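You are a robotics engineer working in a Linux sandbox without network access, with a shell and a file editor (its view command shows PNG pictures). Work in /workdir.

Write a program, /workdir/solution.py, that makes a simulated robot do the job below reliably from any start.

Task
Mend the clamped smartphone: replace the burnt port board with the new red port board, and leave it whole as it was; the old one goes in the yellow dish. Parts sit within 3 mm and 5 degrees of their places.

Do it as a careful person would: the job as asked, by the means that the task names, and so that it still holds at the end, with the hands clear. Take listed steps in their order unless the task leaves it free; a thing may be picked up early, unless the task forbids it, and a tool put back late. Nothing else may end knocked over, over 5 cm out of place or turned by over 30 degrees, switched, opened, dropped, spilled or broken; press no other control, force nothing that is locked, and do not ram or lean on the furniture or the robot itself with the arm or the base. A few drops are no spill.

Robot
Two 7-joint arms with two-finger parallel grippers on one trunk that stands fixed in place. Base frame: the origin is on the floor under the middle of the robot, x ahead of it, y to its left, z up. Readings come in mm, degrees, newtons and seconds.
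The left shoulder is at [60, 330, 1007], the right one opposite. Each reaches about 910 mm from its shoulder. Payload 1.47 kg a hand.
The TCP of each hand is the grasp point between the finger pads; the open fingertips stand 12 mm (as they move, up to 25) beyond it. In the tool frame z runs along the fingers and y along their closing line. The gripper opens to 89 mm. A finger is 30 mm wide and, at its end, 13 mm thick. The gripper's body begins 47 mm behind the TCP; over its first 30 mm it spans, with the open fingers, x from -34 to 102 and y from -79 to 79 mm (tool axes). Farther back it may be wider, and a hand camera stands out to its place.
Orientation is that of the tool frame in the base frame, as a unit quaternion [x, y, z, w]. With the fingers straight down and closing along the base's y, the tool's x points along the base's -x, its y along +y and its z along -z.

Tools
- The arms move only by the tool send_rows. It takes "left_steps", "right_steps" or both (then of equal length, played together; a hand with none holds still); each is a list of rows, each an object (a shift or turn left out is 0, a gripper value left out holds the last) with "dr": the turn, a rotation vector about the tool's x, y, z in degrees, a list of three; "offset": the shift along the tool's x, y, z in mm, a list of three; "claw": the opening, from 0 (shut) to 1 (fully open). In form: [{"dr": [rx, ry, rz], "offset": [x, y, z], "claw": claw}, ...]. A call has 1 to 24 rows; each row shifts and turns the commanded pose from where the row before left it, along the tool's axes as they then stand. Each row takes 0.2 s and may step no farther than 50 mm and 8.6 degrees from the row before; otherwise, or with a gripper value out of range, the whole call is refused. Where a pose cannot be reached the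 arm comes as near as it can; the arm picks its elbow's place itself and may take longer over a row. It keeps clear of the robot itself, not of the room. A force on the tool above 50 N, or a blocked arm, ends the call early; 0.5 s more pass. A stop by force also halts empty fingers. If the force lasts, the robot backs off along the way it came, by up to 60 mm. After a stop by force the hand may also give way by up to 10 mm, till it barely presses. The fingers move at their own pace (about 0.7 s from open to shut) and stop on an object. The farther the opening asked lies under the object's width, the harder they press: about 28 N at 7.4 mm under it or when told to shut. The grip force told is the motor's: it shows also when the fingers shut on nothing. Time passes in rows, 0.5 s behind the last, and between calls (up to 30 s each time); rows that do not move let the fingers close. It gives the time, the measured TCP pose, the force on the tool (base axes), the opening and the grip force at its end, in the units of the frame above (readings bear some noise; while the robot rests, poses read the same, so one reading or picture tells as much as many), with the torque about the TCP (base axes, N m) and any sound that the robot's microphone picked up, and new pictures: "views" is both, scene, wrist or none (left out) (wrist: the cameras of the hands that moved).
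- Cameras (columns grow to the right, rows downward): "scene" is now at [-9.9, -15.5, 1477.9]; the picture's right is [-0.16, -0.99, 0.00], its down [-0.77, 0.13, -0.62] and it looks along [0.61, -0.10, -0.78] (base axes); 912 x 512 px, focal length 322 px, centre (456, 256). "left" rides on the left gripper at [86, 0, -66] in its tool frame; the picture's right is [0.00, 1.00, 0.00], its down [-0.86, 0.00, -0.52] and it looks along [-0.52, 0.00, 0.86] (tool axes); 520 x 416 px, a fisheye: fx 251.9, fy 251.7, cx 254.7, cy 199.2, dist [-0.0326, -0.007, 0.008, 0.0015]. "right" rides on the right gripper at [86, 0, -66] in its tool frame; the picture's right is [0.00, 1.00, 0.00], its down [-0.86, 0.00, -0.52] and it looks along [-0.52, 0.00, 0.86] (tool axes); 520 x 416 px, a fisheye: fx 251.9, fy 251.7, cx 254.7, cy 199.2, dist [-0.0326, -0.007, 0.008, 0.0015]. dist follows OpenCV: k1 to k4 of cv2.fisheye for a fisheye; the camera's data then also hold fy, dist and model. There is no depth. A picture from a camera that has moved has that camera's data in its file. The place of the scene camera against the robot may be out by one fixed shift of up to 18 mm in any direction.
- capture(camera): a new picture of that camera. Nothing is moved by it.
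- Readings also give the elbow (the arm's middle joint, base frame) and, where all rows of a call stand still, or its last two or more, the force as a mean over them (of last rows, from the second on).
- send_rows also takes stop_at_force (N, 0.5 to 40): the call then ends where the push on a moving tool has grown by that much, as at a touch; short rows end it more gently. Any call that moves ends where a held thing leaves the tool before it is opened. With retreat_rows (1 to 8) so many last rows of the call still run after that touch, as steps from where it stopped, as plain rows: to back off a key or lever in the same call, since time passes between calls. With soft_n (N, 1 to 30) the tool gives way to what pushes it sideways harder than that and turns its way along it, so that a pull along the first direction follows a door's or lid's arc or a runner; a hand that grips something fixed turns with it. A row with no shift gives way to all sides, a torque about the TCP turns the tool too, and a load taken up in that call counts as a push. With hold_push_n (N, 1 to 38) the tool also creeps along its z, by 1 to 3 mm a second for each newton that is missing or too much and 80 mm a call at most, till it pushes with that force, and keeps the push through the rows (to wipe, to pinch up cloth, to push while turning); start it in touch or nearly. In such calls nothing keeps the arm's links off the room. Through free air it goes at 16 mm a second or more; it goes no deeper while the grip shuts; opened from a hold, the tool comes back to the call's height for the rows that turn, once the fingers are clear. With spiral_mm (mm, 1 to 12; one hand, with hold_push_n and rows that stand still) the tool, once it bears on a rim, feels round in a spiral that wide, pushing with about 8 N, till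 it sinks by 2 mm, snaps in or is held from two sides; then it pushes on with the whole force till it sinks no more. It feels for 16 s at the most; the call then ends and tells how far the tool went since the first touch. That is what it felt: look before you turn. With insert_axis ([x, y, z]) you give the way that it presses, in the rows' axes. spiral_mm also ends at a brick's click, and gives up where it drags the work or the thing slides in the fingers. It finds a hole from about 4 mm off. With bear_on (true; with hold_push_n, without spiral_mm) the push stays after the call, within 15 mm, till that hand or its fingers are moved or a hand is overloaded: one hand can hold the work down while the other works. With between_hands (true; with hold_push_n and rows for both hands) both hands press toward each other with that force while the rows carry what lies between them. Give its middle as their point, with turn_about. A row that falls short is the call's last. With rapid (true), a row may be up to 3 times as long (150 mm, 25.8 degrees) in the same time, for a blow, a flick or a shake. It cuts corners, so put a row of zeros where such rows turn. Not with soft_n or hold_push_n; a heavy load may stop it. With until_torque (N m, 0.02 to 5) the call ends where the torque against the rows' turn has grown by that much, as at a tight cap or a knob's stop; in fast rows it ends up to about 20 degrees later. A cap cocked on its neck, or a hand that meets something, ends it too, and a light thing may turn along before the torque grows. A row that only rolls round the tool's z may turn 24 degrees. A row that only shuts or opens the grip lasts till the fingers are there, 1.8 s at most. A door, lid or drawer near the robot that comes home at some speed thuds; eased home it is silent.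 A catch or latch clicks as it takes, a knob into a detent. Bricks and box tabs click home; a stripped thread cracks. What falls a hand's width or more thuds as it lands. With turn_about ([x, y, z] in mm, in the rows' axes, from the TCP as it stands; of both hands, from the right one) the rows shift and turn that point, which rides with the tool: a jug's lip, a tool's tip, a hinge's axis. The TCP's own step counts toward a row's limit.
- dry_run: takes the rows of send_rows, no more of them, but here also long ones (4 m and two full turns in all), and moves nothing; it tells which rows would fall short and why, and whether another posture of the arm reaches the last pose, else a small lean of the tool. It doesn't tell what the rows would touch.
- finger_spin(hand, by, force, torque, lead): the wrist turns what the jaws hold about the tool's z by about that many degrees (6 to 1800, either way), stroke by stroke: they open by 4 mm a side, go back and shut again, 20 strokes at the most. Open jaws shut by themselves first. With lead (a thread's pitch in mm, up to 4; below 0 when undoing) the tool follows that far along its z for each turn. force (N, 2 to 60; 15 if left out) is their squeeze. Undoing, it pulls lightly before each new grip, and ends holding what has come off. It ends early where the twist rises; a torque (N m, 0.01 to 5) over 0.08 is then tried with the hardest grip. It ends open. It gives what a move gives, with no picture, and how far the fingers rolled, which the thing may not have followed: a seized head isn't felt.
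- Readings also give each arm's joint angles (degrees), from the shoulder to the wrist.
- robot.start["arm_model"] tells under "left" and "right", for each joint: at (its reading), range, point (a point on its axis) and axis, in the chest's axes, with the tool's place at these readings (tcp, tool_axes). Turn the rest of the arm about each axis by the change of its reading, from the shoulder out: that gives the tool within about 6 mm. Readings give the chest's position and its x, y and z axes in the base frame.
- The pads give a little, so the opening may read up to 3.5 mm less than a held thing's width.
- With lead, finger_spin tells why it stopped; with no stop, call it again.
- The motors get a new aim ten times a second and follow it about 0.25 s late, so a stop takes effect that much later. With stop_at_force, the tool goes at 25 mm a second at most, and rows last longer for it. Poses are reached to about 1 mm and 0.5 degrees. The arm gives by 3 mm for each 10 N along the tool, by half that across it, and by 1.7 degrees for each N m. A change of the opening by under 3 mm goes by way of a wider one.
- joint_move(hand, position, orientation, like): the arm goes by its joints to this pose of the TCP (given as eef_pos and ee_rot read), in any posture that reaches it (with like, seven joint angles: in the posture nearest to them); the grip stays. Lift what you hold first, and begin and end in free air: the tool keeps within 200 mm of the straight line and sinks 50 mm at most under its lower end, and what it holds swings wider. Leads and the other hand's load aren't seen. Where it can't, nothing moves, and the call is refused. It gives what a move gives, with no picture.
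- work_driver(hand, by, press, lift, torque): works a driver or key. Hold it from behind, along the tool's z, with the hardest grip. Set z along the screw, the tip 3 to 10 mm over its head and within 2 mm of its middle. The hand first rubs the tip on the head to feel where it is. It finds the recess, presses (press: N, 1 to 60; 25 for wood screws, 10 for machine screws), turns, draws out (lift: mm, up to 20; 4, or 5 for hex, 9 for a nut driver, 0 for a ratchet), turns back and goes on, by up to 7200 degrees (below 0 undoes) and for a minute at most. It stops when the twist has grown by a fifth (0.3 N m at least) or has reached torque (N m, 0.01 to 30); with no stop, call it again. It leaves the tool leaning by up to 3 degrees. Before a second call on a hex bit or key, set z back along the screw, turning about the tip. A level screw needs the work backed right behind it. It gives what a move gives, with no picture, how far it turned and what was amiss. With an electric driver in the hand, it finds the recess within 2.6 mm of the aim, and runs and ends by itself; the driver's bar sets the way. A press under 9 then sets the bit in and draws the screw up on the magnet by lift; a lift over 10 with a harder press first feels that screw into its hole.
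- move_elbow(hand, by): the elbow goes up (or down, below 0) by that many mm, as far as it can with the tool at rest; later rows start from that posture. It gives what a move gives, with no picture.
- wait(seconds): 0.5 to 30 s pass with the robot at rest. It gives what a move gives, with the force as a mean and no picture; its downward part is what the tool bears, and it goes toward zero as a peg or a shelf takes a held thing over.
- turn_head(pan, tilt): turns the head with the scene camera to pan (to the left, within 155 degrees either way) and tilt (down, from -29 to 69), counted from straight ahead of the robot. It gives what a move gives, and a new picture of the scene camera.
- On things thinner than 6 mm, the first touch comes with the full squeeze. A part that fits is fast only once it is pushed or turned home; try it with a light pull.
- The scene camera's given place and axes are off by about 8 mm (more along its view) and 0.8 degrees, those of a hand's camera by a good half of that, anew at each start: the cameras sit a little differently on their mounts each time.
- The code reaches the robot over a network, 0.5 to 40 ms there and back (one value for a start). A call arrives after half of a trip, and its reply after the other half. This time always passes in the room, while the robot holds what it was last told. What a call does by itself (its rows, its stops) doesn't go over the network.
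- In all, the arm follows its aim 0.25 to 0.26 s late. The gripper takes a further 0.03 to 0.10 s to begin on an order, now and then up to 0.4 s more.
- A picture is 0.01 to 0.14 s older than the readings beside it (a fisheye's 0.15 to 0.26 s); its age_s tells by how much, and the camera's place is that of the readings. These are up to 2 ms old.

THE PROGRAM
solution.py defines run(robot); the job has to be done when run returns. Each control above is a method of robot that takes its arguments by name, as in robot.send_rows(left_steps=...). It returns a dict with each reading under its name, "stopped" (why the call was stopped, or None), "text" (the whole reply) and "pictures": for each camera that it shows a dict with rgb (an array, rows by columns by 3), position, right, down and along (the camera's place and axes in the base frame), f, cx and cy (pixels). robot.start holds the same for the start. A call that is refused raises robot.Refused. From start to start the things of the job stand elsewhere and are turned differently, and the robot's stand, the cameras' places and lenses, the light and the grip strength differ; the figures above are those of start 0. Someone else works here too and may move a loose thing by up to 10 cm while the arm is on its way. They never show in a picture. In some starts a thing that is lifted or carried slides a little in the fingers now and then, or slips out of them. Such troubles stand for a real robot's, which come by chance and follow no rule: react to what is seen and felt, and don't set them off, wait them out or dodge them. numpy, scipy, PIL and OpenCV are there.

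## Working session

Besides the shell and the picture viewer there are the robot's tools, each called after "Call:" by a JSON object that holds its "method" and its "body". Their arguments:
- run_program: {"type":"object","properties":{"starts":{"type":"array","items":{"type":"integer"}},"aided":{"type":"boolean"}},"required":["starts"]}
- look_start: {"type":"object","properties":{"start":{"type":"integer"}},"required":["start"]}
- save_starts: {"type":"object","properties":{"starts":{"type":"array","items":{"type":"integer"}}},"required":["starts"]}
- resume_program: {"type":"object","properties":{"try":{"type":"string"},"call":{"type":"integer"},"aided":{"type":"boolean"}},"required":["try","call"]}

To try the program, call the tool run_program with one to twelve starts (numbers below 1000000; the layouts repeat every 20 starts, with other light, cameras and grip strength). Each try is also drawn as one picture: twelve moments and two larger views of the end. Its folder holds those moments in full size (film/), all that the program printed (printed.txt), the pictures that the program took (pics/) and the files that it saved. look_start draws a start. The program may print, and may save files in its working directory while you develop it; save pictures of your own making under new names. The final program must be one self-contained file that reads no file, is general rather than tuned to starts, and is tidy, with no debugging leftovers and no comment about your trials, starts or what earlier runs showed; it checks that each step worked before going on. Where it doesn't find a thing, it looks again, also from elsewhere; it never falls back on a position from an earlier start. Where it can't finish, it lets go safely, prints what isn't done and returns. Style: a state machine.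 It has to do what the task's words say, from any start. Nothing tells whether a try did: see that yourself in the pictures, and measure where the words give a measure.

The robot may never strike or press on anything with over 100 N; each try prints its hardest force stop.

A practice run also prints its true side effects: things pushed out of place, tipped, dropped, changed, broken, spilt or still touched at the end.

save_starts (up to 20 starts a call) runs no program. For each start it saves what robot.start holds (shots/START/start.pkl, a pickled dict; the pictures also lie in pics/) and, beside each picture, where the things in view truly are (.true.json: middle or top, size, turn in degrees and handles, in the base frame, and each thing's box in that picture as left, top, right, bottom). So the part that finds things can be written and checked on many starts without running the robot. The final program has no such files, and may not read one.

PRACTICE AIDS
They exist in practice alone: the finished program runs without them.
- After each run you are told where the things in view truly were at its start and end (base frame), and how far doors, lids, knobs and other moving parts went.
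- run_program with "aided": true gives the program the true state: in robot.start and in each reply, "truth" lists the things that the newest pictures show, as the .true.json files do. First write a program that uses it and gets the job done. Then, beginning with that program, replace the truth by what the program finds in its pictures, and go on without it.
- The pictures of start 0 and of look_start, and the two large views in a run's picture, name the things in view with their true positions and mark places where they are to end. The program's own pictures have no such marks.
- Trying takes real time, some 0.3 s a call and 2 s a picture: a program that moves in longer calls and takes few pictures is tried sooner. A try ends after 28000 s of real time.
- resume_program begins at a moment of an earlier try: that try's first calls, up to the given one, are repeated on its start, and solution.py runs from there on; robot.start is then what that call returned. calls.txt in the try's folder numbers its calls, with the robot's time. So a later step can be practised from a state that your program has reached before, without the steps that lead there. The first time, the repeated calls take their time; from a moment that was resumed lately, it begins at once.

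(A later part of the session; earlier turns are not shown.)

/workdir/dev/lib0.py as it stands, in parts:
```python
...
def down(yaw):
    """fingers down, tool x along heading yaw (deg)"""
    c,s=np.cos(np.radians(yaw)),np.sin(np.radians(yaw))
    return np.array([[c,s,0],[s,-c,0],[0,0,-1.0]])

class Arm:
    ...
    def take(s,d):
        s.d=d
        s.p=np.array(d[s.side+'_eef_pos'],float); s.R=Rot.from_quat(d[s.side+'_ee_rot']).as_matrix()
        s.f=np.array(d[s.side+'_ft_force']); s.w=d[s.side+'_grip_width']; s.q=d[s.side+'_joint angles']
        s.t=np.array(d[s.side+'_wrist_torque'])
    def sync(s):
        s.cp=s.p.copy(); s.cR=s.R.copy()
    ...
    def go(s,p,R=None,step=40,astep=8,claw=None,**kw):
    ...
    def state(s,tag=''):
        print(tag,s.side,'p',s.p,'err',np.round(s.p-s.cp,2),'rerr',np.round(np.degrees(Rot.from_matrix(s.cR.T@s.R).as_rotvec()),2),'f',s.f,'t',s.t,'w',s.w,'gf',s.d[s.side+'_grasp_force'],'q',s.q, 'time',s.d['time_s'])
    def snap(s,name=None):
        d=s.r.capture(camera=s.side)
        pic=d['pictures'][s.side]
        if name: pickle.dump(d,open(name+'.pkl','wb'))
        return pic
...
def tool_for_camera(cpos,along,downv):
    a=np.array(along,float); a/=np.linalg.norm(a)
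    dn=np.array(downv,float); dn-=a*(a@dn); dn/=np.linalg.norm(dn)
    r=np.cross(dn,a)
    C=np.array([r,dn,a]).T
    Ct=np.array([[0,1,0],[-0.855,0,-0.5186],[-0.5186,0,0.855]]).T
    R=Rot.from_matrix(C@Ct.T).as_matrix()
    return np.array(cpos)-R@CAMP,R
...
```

View /workdir/pics/a.png

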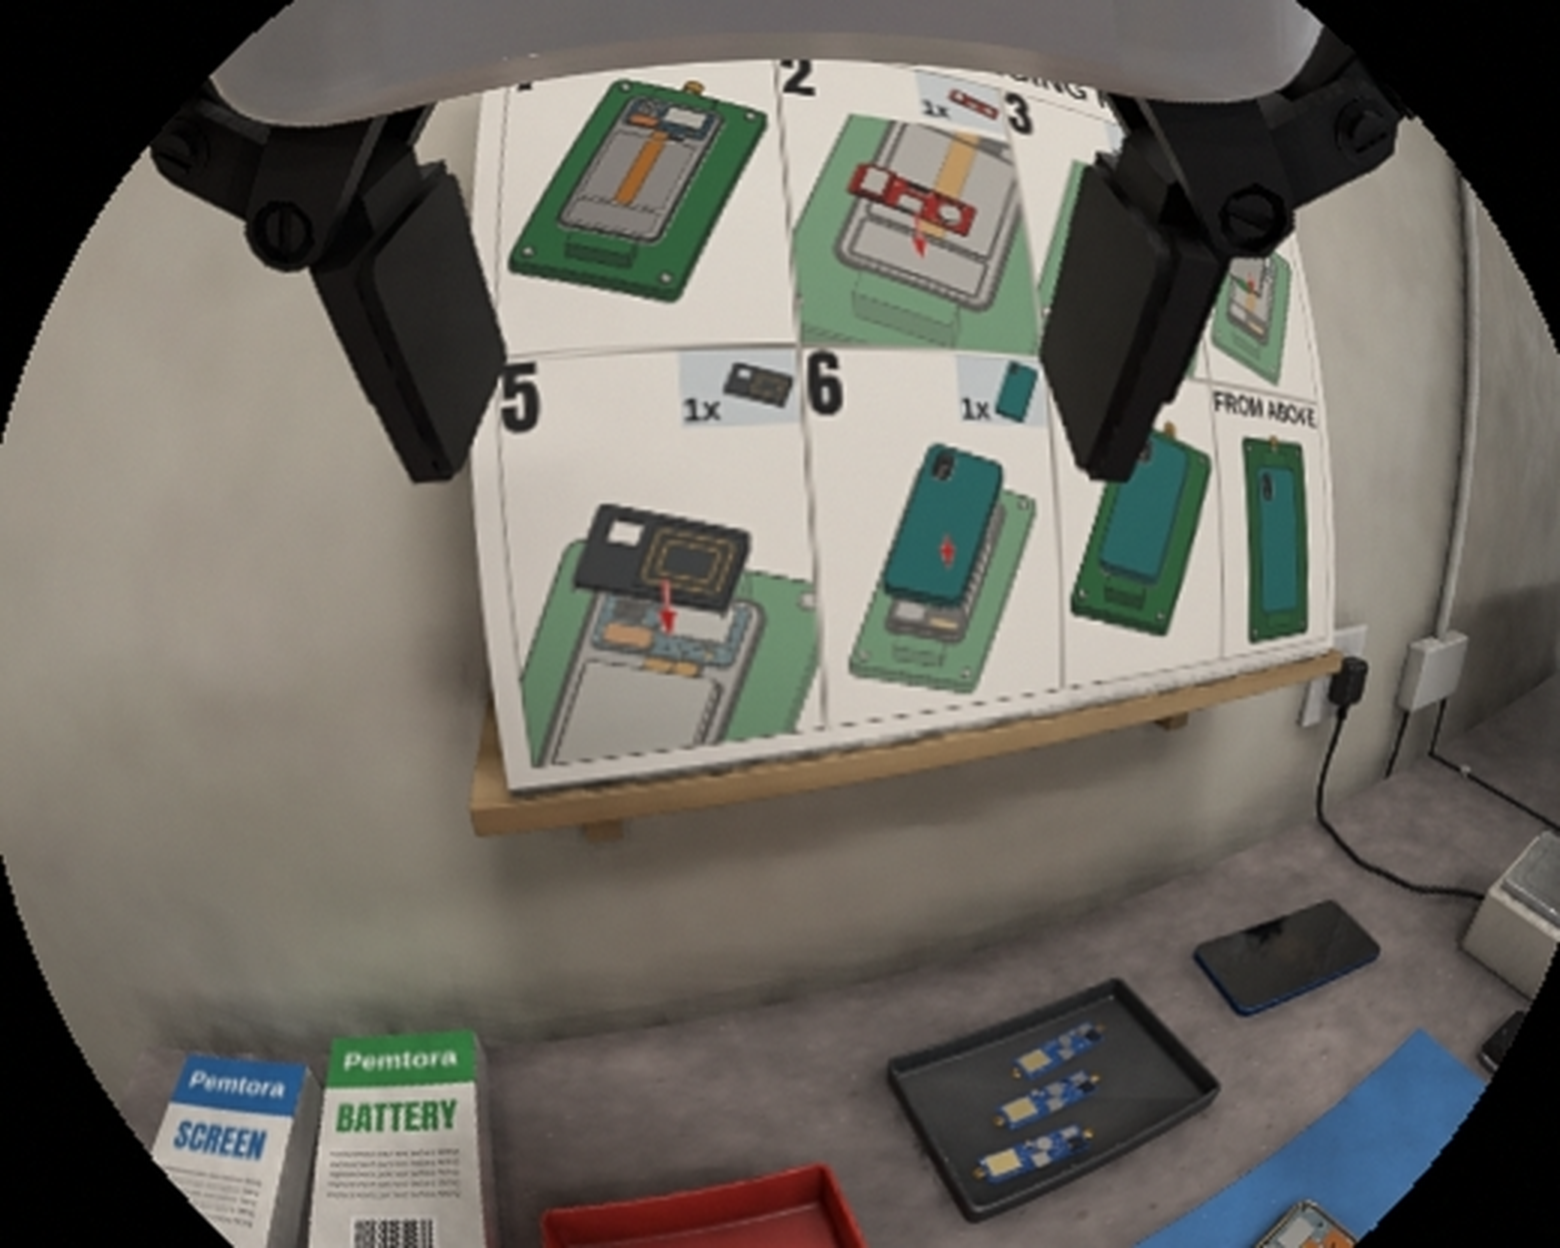

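View /workdir/pics/b.png

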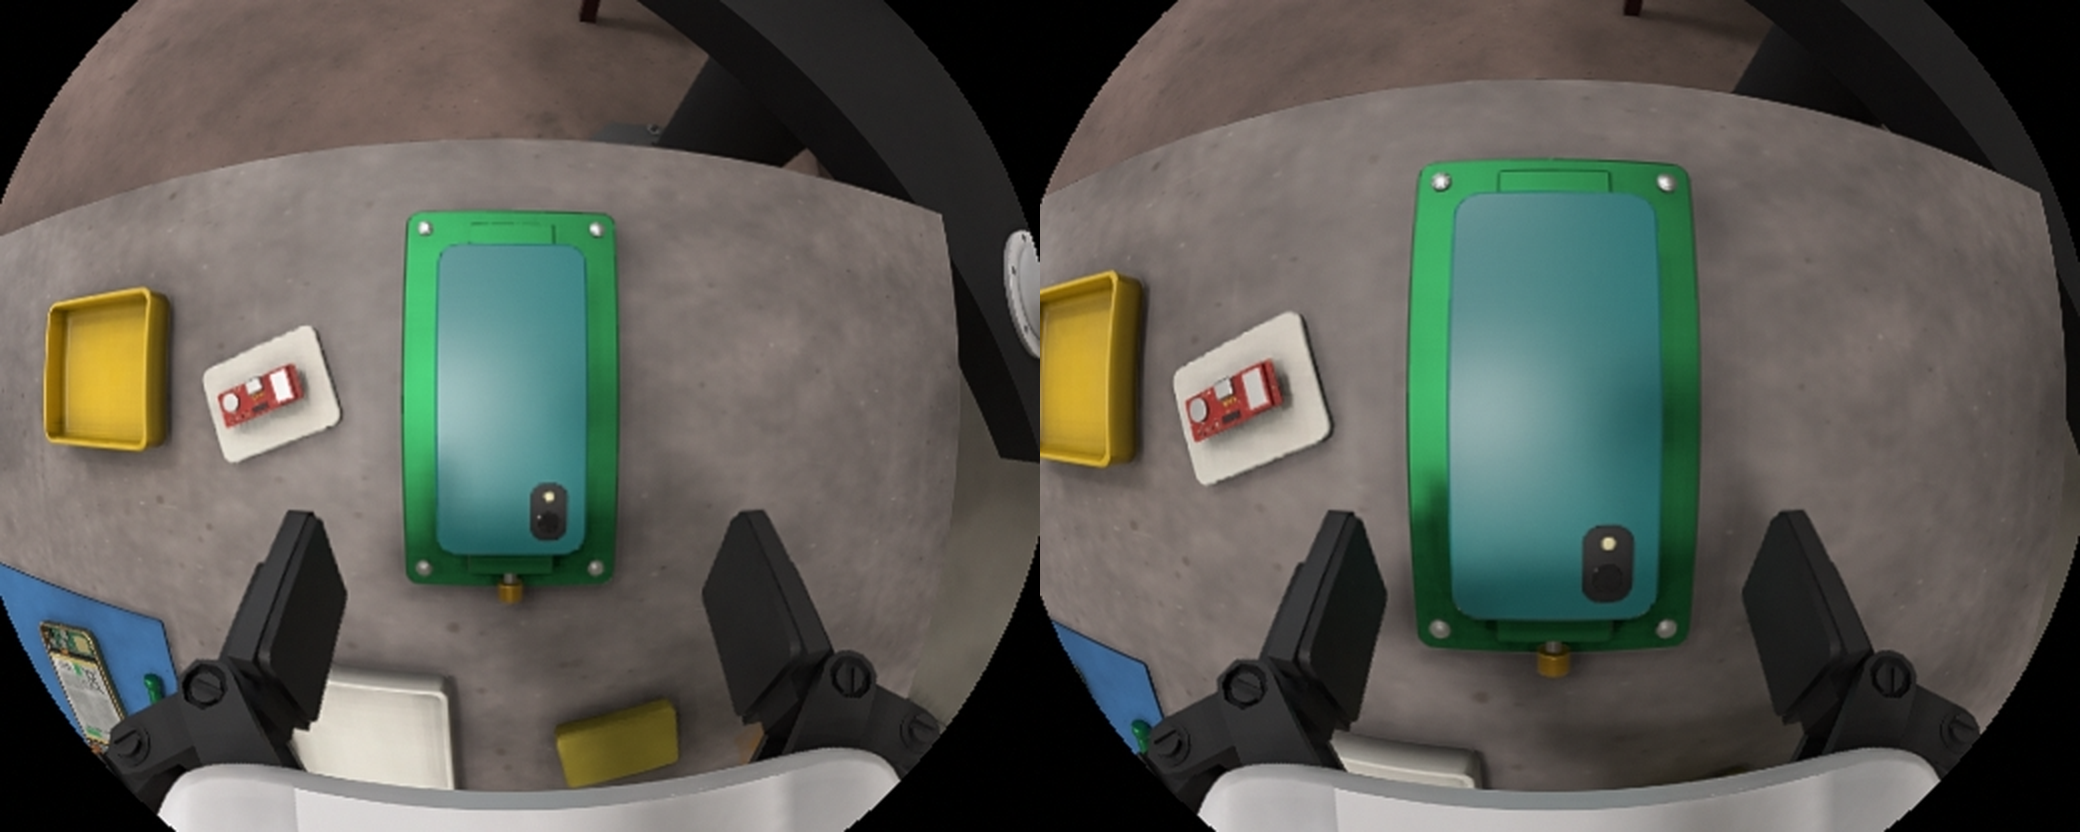

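```bash
cd /workdir; cat > dev/e2.py <<'EOF'
def run(robot):
    L=Arm(robot,'left'); Rr=Arm(robot,'right')
    Rr.go([300,-350,1100])
    lf=np.array([1021,300,1149.])
    u=np.array([.707,.707,0]); v=np.array([.707,-.707,0])
    L.go([550,200,1150],down(200))
    for a,b,z in ((260,0,60),(200,0,80),(200,60,80),(190,110,80)):
        tgt=lf-u*a+v*b+[0,0,z]
        p,R=tool_for_camera(tgt,[0.85,0.55,0.25],[0,0,1])
        L.go(p,R); L.state(); L.snap()
EOF
cat dev/lib0.py dev/e2.py > solution.py
```

```text
(no output)
```

Call:
{"method": "run_program", "body": {"starts": [17], "aided": true}}

```text
start 17: the program ran to its end; ended at 8 s after 10 calls; force stops 0; side effects: none; picture: runs/003_start17/film.png
truly, at the start (base frame, mm): red port board middle [511.0, -30.0, 794.0], turned -40.0 degrees; back shell middle [460.0, 78.0, 807.0], turned -45.0 degrees; yellow dish top [615.0, -99.0, 784.0], turned -45.0 degrees; felt cleaning pad middle [552.0, 255.0, 788.0]; board rest middle [511.0, -30.0, 786.0], turned -40.0 degrees; white parts tray middle [658.0, 163.0, 790.0], turned -45.0 degrees; yellow dish middle [615.0, -99.0, 791.0], turned -45.0 degrees; steel tweezers middle [733.0, 116.0, 784.0], turned 50.0 degrees; tweezer leg middle [720.0, 106.0, 784.0], turned to -0.0 degrees (shut 0.0, open 4.0)
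truly, at the end (base frame, mm): red port board middle [511.0, -30.0, 794.0], turned -40.0 degrees; back shell middle [460.0, 78.0, 807.0], turned -45.0 degrees; yellow dish top [615.0, -99.0, 784.0], turned -45.0 degrees; smartphone leaflet middle [1021.0, 299.0, 1149.0], turned -45.0 degrees; tweezer leg middle [720.0, 106.0, 784.0], turned to -0.0 degrees (shut 0.0, open 4.0); red scrap tray middle [764.0, 297.0, 800.0], turned -45.0 degrees; precision screwdriver middle [796.0, 82.0, 788.0], turned 39.0 degrees; steel tweezers middle [733.0, 116.0, 784.0], turned 50.0 degrees
truly, parts that move: tweezer leg turns from 0 (shut) to 4 (open) degrees: -0 at the start, -0 to -0 on the way, -0 at the end
 left p [ 770.4  178.2 1223.3] err [-141.22   13.85  -48.08] rerr [ 3.14 27.92  4.37] f [0.6 0.8 0.3] t [ 0.   -0.01  0.  ] w 88.6 gf 0.2 q [30.5, 49.5, -39.5, 21.7, 0.9, 79.9, -140.8] time 5.4
 left p [ 773.2  181.4 1221.8] err [-180.84  -25.37  -69.58] rerr [ 3.14 27.92  4.37] f [0.3 0.  0.5] t [-0.02 -0.02 -0.03] w 88.6 gf 0.2 q [29.8, 49.8, -39.3, 21.4, 1.0, 79.6, -141.0] time 6.1
 left p [ 773.3  180.4 1221.1] err [-223.16   16.05  -70.28] rerr [ 3.14 27.92  4.37] f [ 0.8 -0.4 -0.4] t [0.   0.03 0.02] w 88.6 gf 0.0 q [29.8, 50.0, -39.3, 21.1, 1.1, 79.7, -140.9] time 6.9
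 left p [ 773.2  180.4 1221.3] err [-265.68   44.33  -70.08] rerr [ 3.14 27.92  4.37] f [-0.2  0.5  0.3] t [-0.02  0.    0.02] w 88.6 gf 0.0 q [29.8, 50.0, -39.3, 21.1, 1.1, 79.7, -140.9] time 7.6
```

```bash
cd /workdir; cat > dev/e2.py <<'EOF'
def run(robot):
    L=Arm(robot,'left'); Rr=Arm(robot,'right')
    Rr.go([300,-350,1100])
    lf=np.array([1021,300,1149.])
    u=np.array([.707,.707,0]); v=np.array([.707,-.707,0])
    L.go([550,200,1150],down(200))
    p,R=tool_for_camera(lf,[0.9,0.4,0.1],[0,0,1])
    L.go([700,200,1200],R); L.state()
    for a,b,z in ((300,0,30),(240,0,50),(220,50,60),(230,90,60)):
        tgt=lf-u*a+v*b+[0,0,z]
        p,R=tool_for_camera(tgt,[0.9,0.4,0.1],[0,0,1])
        L.go(p,R); L.state(); L.snap()
EOF
cat dev/lib0.py dev/e2.py > solution.py
```

```text
(no output)
```

Call:
{"method": "run_program", "body": {"starts": [17], "aided": true}}

```text
start 17: the program ran to its end; ended at 11 s after 11 calls; force stops 0; side effects: none; picture: runs/004_start17/film.png
truly, at the start (base frame, mm): red port board middle [511.0, -30.0, 794.0], turned -40.0 degrees; back shell middle [460.0, 78.0, 807.0], turned -45.0 degrees; yellow dish top [615.0, -99.0, 784.0], turned -45.0 degrees; felt cleaning pad middle [552.0, 255.0, 788.0]; board rest middle [511.0, -30.0, 786.0], turned -40.0 degrees; white parts tray middle [658.0, 163.0, 790.0], turned -45.0 degrees; yellow dish middle [615.0, -99.0, 791.0], turned -45.0 degrees; steel tweezers middle [733.0, 116.0, 784.0], turned 50.0 degrees; tweezer leg middle [720.0, 106.0, 784.0], turned to -0.0 degrees (shut 0.0, open 4.0)
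truly, at the end (base frame, mm): red port board middle [511.0, -30.0, 794.0], turned -40.0 degrees; back shell middle [460.0, 78.0, 807.0], turned -45.0 degrees; yellow dish top [615.0, -99.0, 784.0], turned -45.0 degrees; smartphone leaflet middle [1021.0, 299.0, 1149.0], turned -45.0 degrees; precision screwdriver middle [796.0, 82.0, 788.0], turned 39.0 degrees; new charging board middle [926.0, 219.0, 786.0], turned -49.0 degrees; open phone middle [849.0, 28.0, 787.0], turned -37.0 degrees; fitted battery middle [842.0, 19.0, 788.0], turned -37.0 degrees
truly, parts that move: tweezer leg turns from 0 (shut) to 4 (open) degrees: -0 at the start, -0 to -0 on the way, -0 at the end
 left p [ 700.1  200.  1199.5] err [ 0.1  0.  -0.5] rerr [0.01 0.03 0.06] f [ 0.1  0.  -0.3] t [ 0.   -0.04 -0.04] w 88.6 gf 0.1 q [57.4, 6.5, -39.3, 97.7, -61.3, 40.9, -100.4] time 6.3
 left p [ 847.7  146.5 1218.4] err [-49.42  19.39  -9.91] rerr [-0.05  0.04 -0.03] f [ 0.3 -0.5  0.7] t [0.01 0.   0.02] w 88.6 gf 0.1 q [29.0, 54.9, -29.3, 25.1, -21.7, 54.9, -129.0] time 8.2
 left p [ 848.5  147.  1219.5] err [-91.04 -22.53 -28.81] rerr [ 0.12 -0.05 -0.01] f [-0.3  0.3 -0.5] t [ 0.02  0.03 -0.01] w 88.6 gf 0.1 q [28.2, 56.2, -29.2, 22.5, -21.0, 55.8, -129.6] time 8.9
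 left p [ 848.4  147.2 1218.6] err [-140.63   -1.12  -39.71] rerr [-0.05  0.04 -0.03] f [-0.5 -1.   0.1] t [0.02 0.   0.  ] w 88.6 gf 0.0 q [28.2, 56.2, -29.2, 22.6, -21.1, 55.9, -129.5] time 9.7
 left p [ 848.5  146.9 1218.1] err [-161.74   33.93  -40.21] rerr [-0.03 -0.05 -0.05] f [0.1 0.8 0.3] t [ 0.02  0.   -0.01] w 88.6 gf 0.1 q [31.1, 54.9, -36.9, 27.1, -14.7, 53.4, -130.2] time 11.3
```

```bash
cd /workdir; ls runs/004_start17/pics; python3 -c "
from PIL import Image
import glob
f=sorted(glob.glob('runs/004_start17/pics/*_left.png'))[-1]
Image.open(f).rotate(180).crop((90,0,440,280)).resize((1400,1120),Image.LANCZOS).save('pics/a.png')
"
```

```text
000_left.json
000_left.png
000_right.json
000_right.png
000_scene.json
000_scene.png
006_left.json
006_left.png
008_left.json
008_left.png
010_left.json
010_left.png
013_left.json
013_left.png
```

View /workdir/pics/a.png

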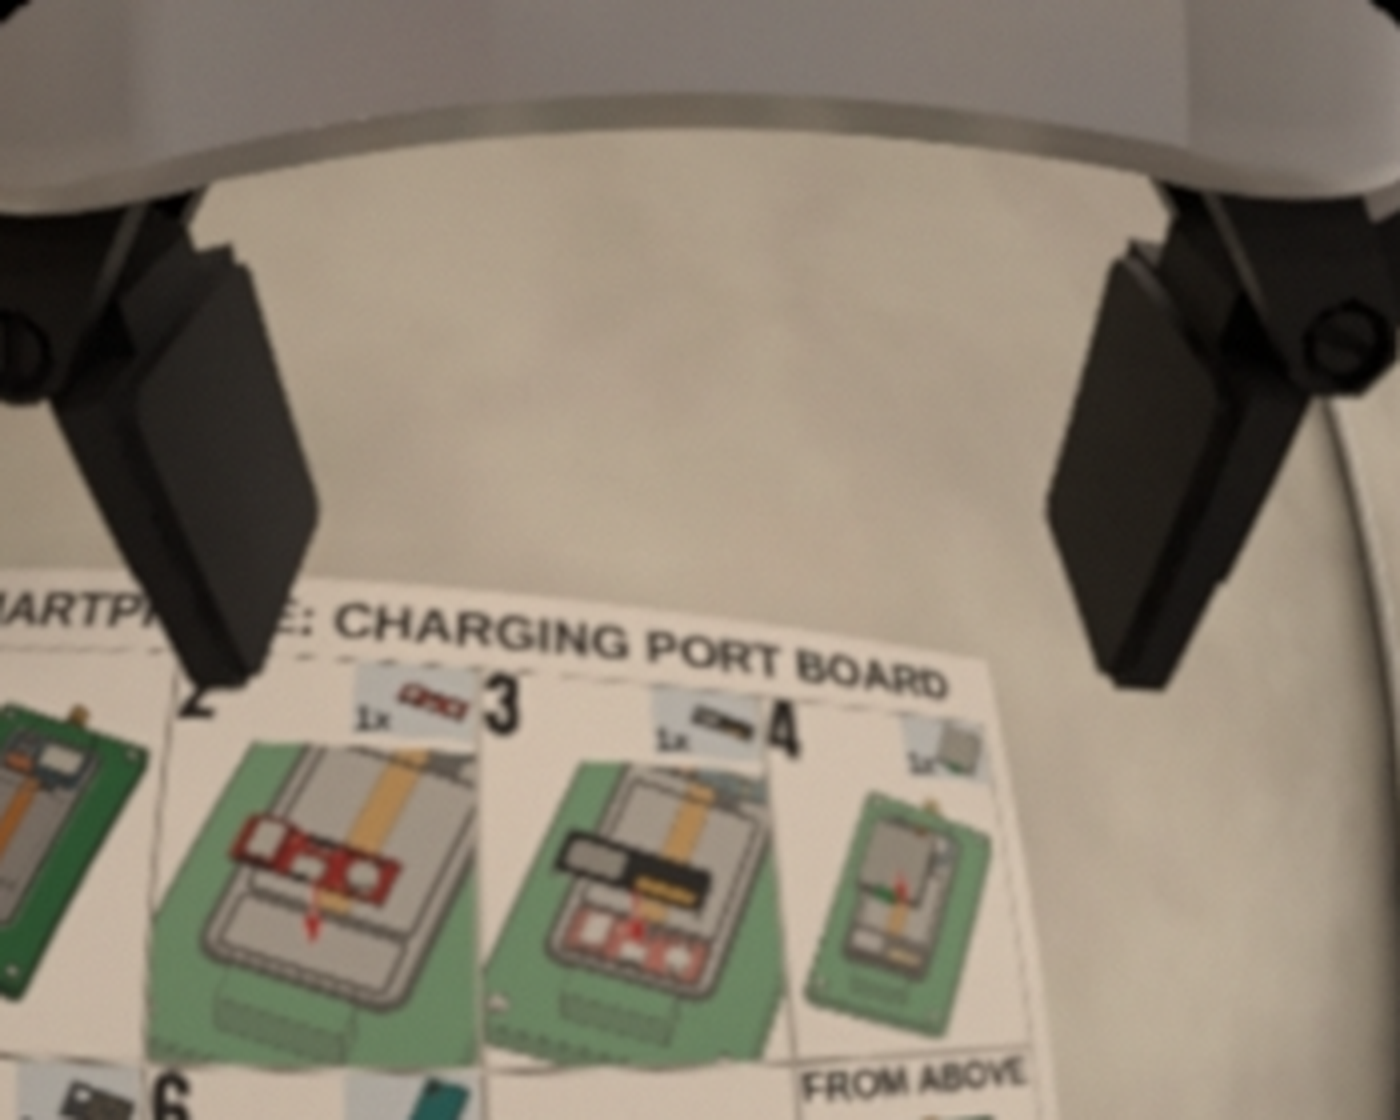

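```bash
cd /workdir; cat >> dev/lib0.py <<'EOF'
def touch(A,depth=30,force=3,step=5):
    rows=[{'offset':[0,0,step]}]*int(np.ceil(depth/step))
    d=A.r.send_rows(**{A.side+'_steps':rows},stop_at_force=force)
    A.take(d); A.sync()
    return d
def claw(A,w,n=1):
    d=A.r.send_rows(**{A.side+'_steps':[{'claw':float(np.clip(w/89,0,1))}]*n}); A.take(d); return d
U=np.array([.70711,.70711,0]); V=np.array([.70711,-.70711,0]); Z=np.array([0,0,1.])
def show(d,skip=('tweez','dish','pad','tray')):
    for t in d.get('truth',[]):
        if not any(k in t['name'] for k in skip): print('   ',{k:v for k,v in t.items() if k!='box'})
EOF
cat > dev/e3.py <<'EOF'
def run(robot):
    L=Arm(robot,'left'); Rr=Arm(robot,'right')
    Rr.go([300,-350,1100])
    c=np.array([495,43,0.])
    spot=c-V*130
    L.go(spot+Z*900,down(225))
    for w in (89,70,60,50,40,30,20,10,0):
        L.go(spot+Z*815); claw(L,w); L.state('pre')
        d=touch(L,40,2,2); L.state(f'w={w}')
        if w==89: print(d['text'])
        d=robot.wait(seconds=0.5); L.take(d); L.state('  wait')
        L.sync()
    L.go(spot+Z*900); claw(L,80)
EOF
cat dev/lib0.py dev/e3.py > solution.py
```

```text
(no output)
```

Call:
{"method": "run_program", "body": {"starts": [0], "aided": true}}

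```text
start 0: the program ran to its end; ended at 50 s after 40 calls; force stops 0; side effects: none; picture: runs/005_start0/film.png
truly, at the start (base frame, mm): red port board middle [578.0, -41.0, 794.0], turned -26.0 degrees; back shell middle [495.0, 43.0, 807.0], turned -45.0 degrees; yellow dish top [651.0, -134.0, 784.0], turned -45.0 degrees; felt cleaning pad middle [587.0, 220.0, 788.0]; board rest middle [578.0, -41.0, 786.0], turned -26.0 degrees; white parts tray middle [693.0, 128.0, 790.0], turned -45.0 degrees; yellow dish middle [651.0, -134.0, 791.0], turned -45.0 degrees; steel tweezers middle [768.0, 81.0, 784.0], turned 50.0 degrees; tweezer leg middle [756.0, 71.0, 784.0], turned to -0.0 degrees (shut 0.0, open 4.0)
truly, at the end (base frame, mm): red port board middle [578.0, -41.0, 794.0], turned -26.0 degrees; back shell middle [495.0, 43.0, 807.0], turned -45.0 degrees; yellow dish top [651.0, -134.0, 784.0], turned -45.0 degrees; felt cleaning pad middle [587.0, 220.0, 788.0]; board rest middle [578.0, -41.0, 786.0], turned -26.0 degrees; white parts tray middle [693.0, 128.0, 790.0], turned -45.0 degrees; steel tweezers middle [768.0, 81.0, 784.0], turned 50.0 degrees; tweezer leg middle [756.0, 71.0, 784.0], turned to -0.0 degrees (shut 0.0, open 4.0); yellow dish middle [651.0, -134.0, 791.0], turned -45.0 degrees; red scrap tray middle [799.0, 262.0, 800.0], turned -45.0 degrees; precision screwdriver middle [831.0, 47.0, 788.0], turned 39.0 degrees
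truly, parts that move: tweezer leg turns from 0 (shut) to 4 (open) degrees: -0 at the start, -0 to -0 on the way, -0 at the end
rr [0. 0. 0.] rerr [0. 0. 0.] f [0.3 0.5 1.5] t [0.03 0.01 0.03] w 40.3 gf 0.3 q [85.9, 5.5, -55.7, 144.0, 8.4, 33.0, -111.7] time 28.4
  wait left p [402.5 134.5 804.3] err [-1.4 -1.1 -0.1] rerr [ 0.15 -0.06  0.  ] f [-0.5 -0.4  0. ] t [ 0.01  0.02 -0.02] w 40.3 gf 0.1 q [86.1, 5.2, -55.7, 144.3, 8.1, 32.9, -111.3] time 29.4
pre left p [403.5 135.5 815.8] err [0.42 0.58 0.8 ] rerr [0. 0. 0.] f [-0.9  0.1 -0.2] t [ 0.02  0.   -0.03] w 30.0 gf 0.1 q [86.6, 2.1, -56.8, 143.9, 3.2, 34.8, -107.9] time 31.1
w=30 left p [404.2 135.  805.1] err [0. 0. 0.] rerr [0. 0. 0.] f [-0.4  1.5  1.2] t [-0.01  0.04 -0.02] w 30.0 gf 0.3 q [85.6, 5.3, -55.3, 144.0, 8.1, 33.1, -111.5] time 33.1
  wait left p [404.2 134.9 805.1] err [ 0.  -0.1  0. ] rerr [ 0.15 -0.06  0.  ] f [0.2 0.7 0.7] t [-0.01  0.03  0.  ] w 30.0 gf 0.4 q [85.6, 5.3, -55.4, 144.0, 8.1, 33.1, -111.5] time 34.1
pre left p [402.4 134.9 815. ] err [-0.68 -0.02  0.  ] rerr [0. 0. 0.] f [-0.1 -0.1 -0.5] t [-0.02 -0.04  0.  ] w 20.2 gf 0.1 q [86.3, 2.2, -56.4, 144.1, 3.2, 34.5, -107.9] time 35.7
w=20 left p [403.2 135.6 805.2] err [0. 0. 0.] rerr [0. 0. 0.] f [ 0.4 -0.3  0.2] t [ 0.01 -0.01 -0.03] w 20.2 gf 0.0 q [85.3, 4.8, -55.2, 144.3, 7.3, 33.0, -111.0] time 37.6
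  wait left p [403.2 135.6 805.2] err [0. 0. 0.] rerr [0. 0. 0.] f [ 0.  -0.2  0.6] t [-0.02 -0.01  0.01] w 20.2 gf 0.3 q [85.3, 4.8, -55.2, 144.3, 7.3, 33.0, -111.1] time 38.6
pre left p [402.9 134.6 815.8] err [-0.18 -0.32  0.8 ] rerr [ 0.11  0.04 -0.  ] f [ 0.3  0.3 -0.1] t [-0.01 -0.01  0.01] w 9.8 gf 0.0 q [85.8, 2.0, -56.0, 144.0, 3.0, 34.7, -107.6] time 40.3
w=10 left p [402.5 134.9 805.3] err [0. 0. 0.] rerr [0. 0. 0.] f [ 0.7 -0.1  0.2] t [-0.04  0.01  0.02] w 9.8 gf 0.0 q [85.0, 4.7, -54.7, 144.4, 7.1, 32.9, -110.7] time 42.2
  wait left p [402.5 134.9 805.4] err [0.  0.  0.1] rerr [ 0.11  0.04 -0.  ] f [-0.3  0.1  0.6] t [-0.01  0.    0.05] w 9.8 gf 0.0 q [85.0, 4.7, -54.8, 144.4, 7.1, 32.9, -110.7] time 43.2
pre left p [402.4 136.  814.8] err [-0.68  1.08 -0.2 ] rerr [0. 0. 0.] f [ 0.3 -0.4 -0.4] t [ 0.02 -0.01  0.03] w 0.0 gf 22.2 q [85.3, 1.8, -55.6, 144.3, 2.7, 34.4, -107.6] time 44.9
w=0 left p [402.9 135.  804.5] err [0. 0. 0.] rerr [0. 0. 0.] f [ 0.3 -0.7  1.1] t [-0.04 -0.02  0.02] w 0.0 gf 22.9 q [84.5, 4.9, -54.3, 144.4, 7.5, 32.7, -111.0] time 46.8
  wait left p [402.8 135.1 804.5] err [-0.1  0.1  0. ] rerr [0. 0. 0.] f [ 0.4 -0.1  0.4] t [-0.02  0.01 -0.01] w 0.0 gf 22.4 q [84.5, 4.9, -54.3, 144.4, 7.5, 32.7, -111.0] time 47.8
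```

```bash
cd /workdir; cat runs/005_start0/printed.txt
```

```text
pre left p [403.9 135.9 815.7] err [0.82 0.98 0.7 ] rerr [ 0.11  0.04 -0.03] f [ 1.  -0.2  1.2] t [-0.01  0.01 -0.01] w 88.9 gf 0.0 q [89.2, 2.5, -59.5, 143.8, 3.8, 34.9, -108.3] time 5.7
w=89 left p [404.3 136.  792.3] err [0. 0. 0.] rerr [0. 0. 0.] f [ 0.4 -0.5  0.3] t [-0.01  0.05  0.  ] w 88.9 gf 0.1 q [85.9, 9.0, -55.0, 144.1, 14.2, 31.5, -115.9] time 8.9
time_s: 8.9
left_eef_pos: [404.3, 136.0, 792.3]
left_ee_rot: [-0.383, 0.924, 0.0, 0.0]
left_ft_force: [0.4, -0.5, 0.3]
left_wrist_torque: [-0.01, 0.05, 0.0]
left_grip_width: 88.9
left_grasp_force: 0.1
left_joint angles: [85.9, 9.0, -55.0, 144.1, 14.2, 31.5, -115.9]
left_elbow: [106.6, 256.6, 1292.0]
right_eef_pos: [300.5, -349.7, 1099.9]
right_ee_rot: [0.0, 1.0, 0.0, 0.0]
right_ft_force: [-0.2, -0.1, 0.3]
right_wrist_torque: [-0.03, -0.02, 0.03]
right_grip_width: 89.0
right_grasp_force: 0.1
right_joint angles: [43.6, -54.1, -25.3, 130.9, -20.6, 99.8, -155.6]
right_elbow: [-75.4, -491.4, 1215.2]
left joints allow a turn about the tool's z of: [60.0, -330.0]
chest position: [0.0, -0.0, 1007.1]
chest axes: [[1.0, 0.0, 0.0], [0.0, 1.0, 0.0], [0.0, 0.0, 1.0]]
head pan, tilt: [-9.5, 51.5]
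stopped in row 14 (left hand): the force on the tool changed by as much as was asked; the commanded pose now lies on the row's line, as far along as the tool got
  wait left p [404.1 135.9 792.3] err [-0.2 -0.1  0. ] rerr [0.11 0.04 0.  ] f [ 0.5  0.4 -0.1] t [-0.01  0.    0.  ] w 88.9 gf 0.0 q [85.9, 8.9, -55.1, 144.1, 14.2, 31.4, -115.9] time 9.9
pre left p [402.3 134.6 814.6] err [-0.78 -0.32 -0.4 ] rerr [0. 0. 0.] f [0.3 0.1 0.3] t [0.   0.01 0.  ] w 70.0 gf 0.0 q [88.7, 2.5, -58.7, 144.0, 3.8, 34.7, -108.1] time 11.8
w=70 left p [401.8 132.8 798.9] err [0. 0. 0.] rerr [0. 0. 0.] f [0.4 0.5 1.4] t [ 0.03 -0.01  0.03] w 70.0 gf 0.6 q [87.0, 7.1, -55.9, 144.2, 11.0, 32.3, -113.1] time 14.2
  wait left p [401.7 132.8 799. ] err [-0.1  0.   0.1] rerr [0.11 0.04 0.  ] f [ 0.4 -0.3  0.7] t [0.07 0.05 0.01] w 70.0 gf 0.1 q [87.0, 7.0, -56.0, 144.2, 11.0, 32.3, -113.1] time 15.2
pre left p [403.4 135.9 814.6] err [ 0.32  0.98 -0.4 ] rerr [0. 0. 0.] f [ 0.3  0.4 -0.4] t [-0.01 -0.03 -0.03] w 60.2 gf 0.2 q [88.0, 2.5, -58.2, 144.0, 3.9, 34.6, -108.4] time 16.8
w=60 left p [403.6 135.6 801.2] err [0. 0. 0.] rerr [0. 0. 0.] f [-0.7  0.5  0.3] t [0.02 0.03 0.  ] w 60.2 gf 1.0 q [86.4, 6.5, -56.1, 144.1, 10.0, 32.6, -112.9] time 19.2
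  wait left p [403.6 135.6 801.3] err [0.  0.  0.1] rerr [0. 0. 0.] f [-0.1  0.2  0.1] t [ 0.03  0.   -0.01] w 60.2 gf 0.2 q [86.5, 6.4, -56.1, 144.1, 10.0, 32.6, -112.9] time 20.2
pre left p [403.2 135.9 814.1] err [ 0.12  0.98 -0.9 ] rerr [0.   0.   0.11] f [ 0.9 -0.1 -0.4] t [ 0.    0.01 -0.01] w 50.0 gf 0.0 q [87.5, 2.5, -57.7, 144.0, 3.9, 34.5, -108.4] time 21.8
w=50 left p [403.1 134.9 802.9] err [0. 0. 0.] rerr [0. 0. 0.] f [-0.3  0.1  0.2] t [-0.01 -0.02 -0.02] w 50.0 gf 0.0 q [86.3, 5.8, -55.9, 144.1, 8.9, 32.8, -112.0] time 23.8
  wait left p [403.1 134.8 803. ] err [ 0.  -0.1  0.1] rerr [0. 0. 0.] f [-0.6 -0.9  1. ] t [-0.01  0.   -0.01] w 50.0 gf 0.1 q [86.4, 5.8, -56.0, 144.2, 8.9, 32.8, -112.0] time 24.8
pre left p [403.2 135.4 814.3] err [ 0.12  0.48 -0.7 ] rerr [ 0.15 -0.06  0.  ] f [-0.1  0.7  0.1] t [-0.02 -0.02  0.  ] w 40.3 gf 0.1 q [87.0, 2.5, -57.2, 144.0, 3.8, 34.5, -108.4] time 26.5
w=40 left p [403.9 135.6 804.4] err [0. 0. 0.] rerr [0. 0. 0.] f [0.3 0.5 1.5] t [0.03 0.01 0.03] w 40.3 gf 0.3 q [85.9, 5.5, -55.7, 144.0, 8.4, 33.0, -111.7] time 28.4
  wait left p [402.5 134.5 804.3] err [-1.4 -1.1 -0.1] rerr [ 0.15 -0.06  0.  ] f [-0.5 -0.4  0. ] t [ 0.01  0.02 -0.02] w 40.3 gf 0.1 q [86.1, 5.2, -55.7, 144.3, 8.1, 32.9, -111.3] time 29.4
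pre left p [403.5 135.5 815.8] err [0.42 0.58 0.8 ] rerr [0. 0. 0.] f [-0.9  0.1 -0.2] t [ 0.02  0.   -0.03] w 30.0 gf 0.1 q [86.6, 2.1, -56.8, 143.9, 3.2, 34.8, -107.9] time 31.1
w=30 left p [404.2 135.  805.1] err [0. 0. 0.] rerr [0. 0. 0.] f [-0.4  1.5  1.2] t [-0.01  0.04 -0.02] w 30.0 gf 0.3 q [85.6, 5.3, -55.3, 144.0, 8.1, 33.1, -111.5] time 33.1
  wait left p [404.2 134.9 805.1] err [ 0.  -0.1  0. ] rerr [ 0.15 -0.06  0.  ] f [0.2 0.7 0.7] t [-0.01  0.03  0.  ] w 30.0 gf 0.4 q [85.6, 5.3, -55.4, 144.0, 8.1, 33.1, -111.5] time 34.1
pre left p [402.4 134.9 815. ] err [-0.68 -0.02  0.  ] rerr [0. 0. 0.] f [-0.1 -0.1 -0.5] t [-0.02 -0.04  0.  ] w 20.2 gf 0.1 q [86.3, 2.2, -56.4, 144.1, 3.2, 34.5, -107.9] time 35.7
w=20 left p [403.2 135.6 805.2] err [0. 0. 0.] rerr [0. 0. 0.] f [ 0.4 -0.3  0.2] t [ 0.01 -0.01 -0.03] w 20.2 gf 0.0 q [85.3, 4.8, -55.2, 144.3, 7.3, 33.0, -111.0] time 37.6
  wait left p [403.2 135.6 805.2] err [0. 0. 0.] rerr [0. 0. 0.] f [ 0.  -0.2  0.6] t [-0.02 -0.01  0.01] w 20.2 gf 0.3 q [85.3, 4.8, -55.2, 144.3, 7.3, 33.0, -111.1] time 38.6
pre left p [402.9 134.6 815.8] err [-0.18 -0.32  0.8 ] rerr [ 0.11  0.04 -0.  ] f [ 0.3  0.3 -0.1] t [-0.01 -0.01  0.01] w 9.8 gf 0.0 q [85.8, 2.0, -56.0, 144.0, 3.0, 34.7, -107.6] time 40.3
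w=10 left p [402.5 134.9 805.3] err [0. 0. 0.] rerr [0. 0. 0.] f [ 0.7 -0.1  0.2] t [-0.04  0.01  0.02] w 9.8 gf 0.0 q [85.0, 4.7, -54.7, 144.4, 7.1, 32.9, -110.7] time 42.2
  wait left p [402.5 134.9 805.4] err [0.  0.  0.1] rerr [ 0.11  0.04 -0.  ] f [-0.3  0.1  0.6] t [-0.01  0.    0.05] w 9.8 gf 0.0 q [85.0, 4.7, -54.8, 144.4, 7.1, 32.9, -110.7] time 43.2
pre left p [402.4 136.  814.8] err [-0.68  1.08 -0.2 ] rerr [0. 0. 0.] f [ 0.3 -0.4 -0.4] t [ 0.02 -0.01  0.03] w 0.0 gf 22.2 q [85.3, 1.8, -55.6, 144.3, 2.7, 34.4, -107.6] time 44.9
w=0 left p [402.9 135.  804.5] err [0. 0. 0.] rerr [0. 0. 0.] f [ 0.3 -0.7  1.1] t [-0.04 -0.02  0.02] w 0.0 gf 22.9 q [84.5, 4.9, -54.3, 144.4, 7.5, 32.7, -111.0] time 46.8
  wait left p [402.8 135.1 804.5] err [-0.1  0.1  0. ] rerr [0. 0. 0.] f [ 0.4 -0.1  0.4] t [-0.02  0.01 -0.01] w 0.0 gf 22.4 q [84.5, 4.9, -54.3, 144.4, 7.5, 32.7, -111.0] time 47.8
```

```bash
cd /workdir; cat >> dev/lib0.py <<'EOF'
def ext(w): return float(np.interp(w,[0,10,20,30,40,50,60,70,80,89],[24.7,25.2,25.3,25.1,24.3,23,21.3,18.9,15.8,12.3]))
def look_down(A,c,h,name=None,dv=U):
    p,R=tool_for_camera(np.array(c)+[0,0,h],[0,0,-1],dv)
    A.go(p,R); d=A.r.wait(seconds=0.5); A.take(d); d=A.r.capture(camera=A.side)
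    if name: pickle.dump(d,open(name+'.pkl','wb'))
    return d
EOF
cat > dev/e4.py <<'EOF'
def run(robot):
    L=Arm(robot,'left'); Rr=Arm(robot,'right')
    Rr.go([300,-350,1100])
    c=np.array([495,43,0.])
    L.go(c+Z*900,down(225),claw=0.85)
    # side views
    for name,cp,al in (('side1',c-V*150+Z*860,V-0.35*Z),):
        p,R=tool_for_camera(cp,al,Z)
        #L.go(p,R); L.snap(name)
    L.go(c+Z*850); L.state()
    L.go(c+Z*(805+ext(60)),step=10); L.state(); L.snap('pre')
    d=claw(L,50); L.state('grip'); L.snap('grip')
    for i in range(6):
        d=L.go(L.cp+Z*1.5); L.state('lift'); 
        if 'sound' in d['text']: print(d['text'])
    L.go(L.cp+Z*60); L.state()
    d=robot.capture(camera='left'); show(d)
    spot=c-V*130
    L.go(spot+Z*880); L.go(spot+Z*815); d=touch(L,30,3,2); L.state('put')
    claw(L,75); L.go(spot+Z*900); claw(L,89)
    d=look_down(L,c+Z*805,190,'open190'); show(d)
    d=look_down(L,c+Z*805,140,'open140'); show(d)
    L.go(c+Z*900,down(225))
    for k,off in enumerate((-45,0,45,90)):
        L.go(c+U*off+Z*835); robot.wait(seconds=.5); L.snap(f'near{k}')
    L.go(c+Z*900)
EOF
cat dev/lib0.py dev/e4.py > solution.py
```

```text
(no output)
```

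Call:
{"method": "run_program", "body": {"starts": [0], "aided": true}}

```text
start 0: the program ran to its end; ended at 35 s after 41 calls; force stops 0; side effects: none; picture: runs/006_start0/film.png
truly, at the start (base frame, mm): red port board middle [578.0, -41.0, 794.0], turned -26.0 degrees; back shell middle [495.0, 43.0, 807.0], turned -45.0 degrees; yellow dish top [651.0, -134.0, 784.0], turned -45.0 degrees; felt cleaning pad middle [587.0, 220.0, 788.0]; board rest middle [578.0, -41.0, 786.0], turned -26.0 degrees; white parts tray middle [693.0, 128.0, 790.0], turned -45.0 degrees; yellow dish middle [651.0, -134.0, 791.0], turned -45.0 degrees; steel tweezers middle [768.0, 81.0, 784.0], turned 50.0 degrees; tweezer leg middle [756.0, 71.0, 784.0], turned to -0.0 degrees (shut 0.0, open 4.0)
truly, at the end (base frame, mm): red port board middle [578.0, -41.0, 794.0], turned -26.0 degrees; speaker module middle [461.0, 8.0, 806.0], turned -45.0 degrees; pouch battery middle [490.0, 38.0, 807.0], turned -45.0 degrees; aerial frame middle [524.0, 72.0, 807.0], turned -45.0 degrees; back shell middle [403.0, 134.0, 784.0], turned -45.0 degrees; yellow dish top [651.0, -134.0, 784.0], turned -45.0 degrees; board rest middle [578.0, -41.0, 786.0], turned -26.0 degrees; felt cleaning pad middle [587.0, 220.0, 788.0]; white parts tray middle [693.0, 128.0, 790.0], turned -45.0 degrees; yellow dish middle [651.0, -134.0, 791.0], turned -45.0 degrees; steel tweezers middle [768.0, 81.0, 784.0], turned 50.0 degrees; tweezer leg middle [756.0, 71.0, 784.0], turned to -0.0 degrees (shut 0.0, open 4.0); precision screwdriver middle [831.0, 47.0, 788.0], turned 39.0 degrees; charging board middle [845.0, -59.0, 788.0], turned -37.0 degrees; red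 scrap tray middle [799.0, 262.0, 800.0], turned -45.0 degrees; fitted battery middle [877.0, -16.0, 788.0], turned -37.0 degrees
truly, parts that move: tweezer leg turns from 0 (shut) to 4 (open) degrees: -0 at the start, -0 to -0 on the way, -0 at the end
'foot_top_z': [792.0, 796.0]}
    {'name': 'speaker module', 'centre': [461.0, 8.0, 806.0], 'size': [53.0, 21.0, 5.0], 'yaw': -45.0, 'tilt': 0, 'foot_top_z': [804.0, 808.0]}
    {'name': 'pouch battery', 'centre': [490.0, 38.0, 807.0], 'size': [46.0, 72.0, 6.0], 'yaw': -45.0, 'tilt': 0, 'foot_top_z': [804.0, 809.0]}
    {'name': 'aerial frame', 'centre': [524.0, 72.0, 807.0], 'size': [53.0, 34.0, 6.0], 'yaw': -45.0, 'tilt': 0, 'foot_top_z': [804.0, 810.0]}
    {'name': 'back shell', 'centre': [403.0, 134.0, 784.0], 'size': [60.0, 126.0, 9.0], 'yaw': -45.0, 'tilt': 0, 'foot_top_z': [780.0, 789.0]}
    {'name': 'board rest', 'centre': [578.0, -41.0, 786.0], 'size': [70.0, 50.0, 12.0], 'yaw': -26.0, 'tilt': 0, 'foot_top_z': [780.0, 792.0]}
    {'name': 'precision screwdriver', 'centre': [831.0, 47.0, 788.0], 'size': [126.0, 11.0, 11.0], 'yaw': 39.0, 'tilt': 0, 'foot_top_z': [782.0, 794.0]}
    {'name': 'charging board', 'centre': [845.0, -59.0, 788.0], 'size': [68.0, 18.0, 3.0], 'yaw': -37.0, 'tilt': 0, 'foot_top_z': [786.0, 789.0]}
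    {'name': 'fitted battery', 'centre': [877.0, -16.0, 788.0], 'size': [63.0, 79.0, 4.0], 'yaw': -37.0, 'tilt': 0, 'foot_top_z': [786.0, 790.0]}
    {'name': 'red port board', 'centre': [578.0, -41.0, 794.0], 'size': [46.0, 17.0, 4.0], 'yaw': -26.0, 'tilt': 0, 'foot_top_z': [792.0, 796.0]}
    {'name': 'speaker module', 'centre': [461.0, 8.0, 806.0], 'size': [53.0, 21.0, 5.0], 'yaw': -45.0, 'tilt': 0, 'foot_top_z': [804.0, 808.0]}
    {'name': 'pouch battery', 'centre': [490.0, 38.0, 807.0], 'size': [46.0, 72.0, 6.0], 'yaw': -45.0, 'tilt': 0, 'foot_top_z': [804.0, 809.0]}
    {'name': 'aerial frame', 'centre': [524.0, 72.0, 807.0], 'size': [53.0, 34.0, 6.0], 'yaw': -45.0, 'tilt': 0, 'foot_top_z': [804.0, 810.0]}
    {'name': 'back shell', 'centre': [403.0, 134.0, 784.0], 'size': [60.0, 126.0, 9.0], 'yaw': -45.0, 'tilt': 0, 'foot_top_z': [780.0, 789.0]}
    {'name': 'board rest', 'centre': [578.0, -41.0, 786.0], 'size': [70.0, 50.0, 12.0], 'yaw': -26.0, 'tilt': 0, 'foot_top_z': [780.0, 792.0]}
    {'name': 'precision screwdriver', 'centre': [831.0, 47.0, 788.0], 'size': [126.0, 11.0, 11.0], 'yaw': 39.0, 'tilt': 0, 'foot_top_z': [782.0, 794.0]}
    {'name': 'charging board', 'centre': [845.0, -59.0, 788.0], 'size': [68.0, 18.0, 3.0], 'yaw': -37.0, 'tilt': 0, 'foot_top_z': [786.0, 789.0]}
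    {'name': 'fitted battery', 'centre': [877.0, -16.0, 788.0], 'size': [63.0, 79.0, 4.0], 'yaw': -37.0, 'tilt': 0, 'foot_top_z': [786.0, 790.0]}
```

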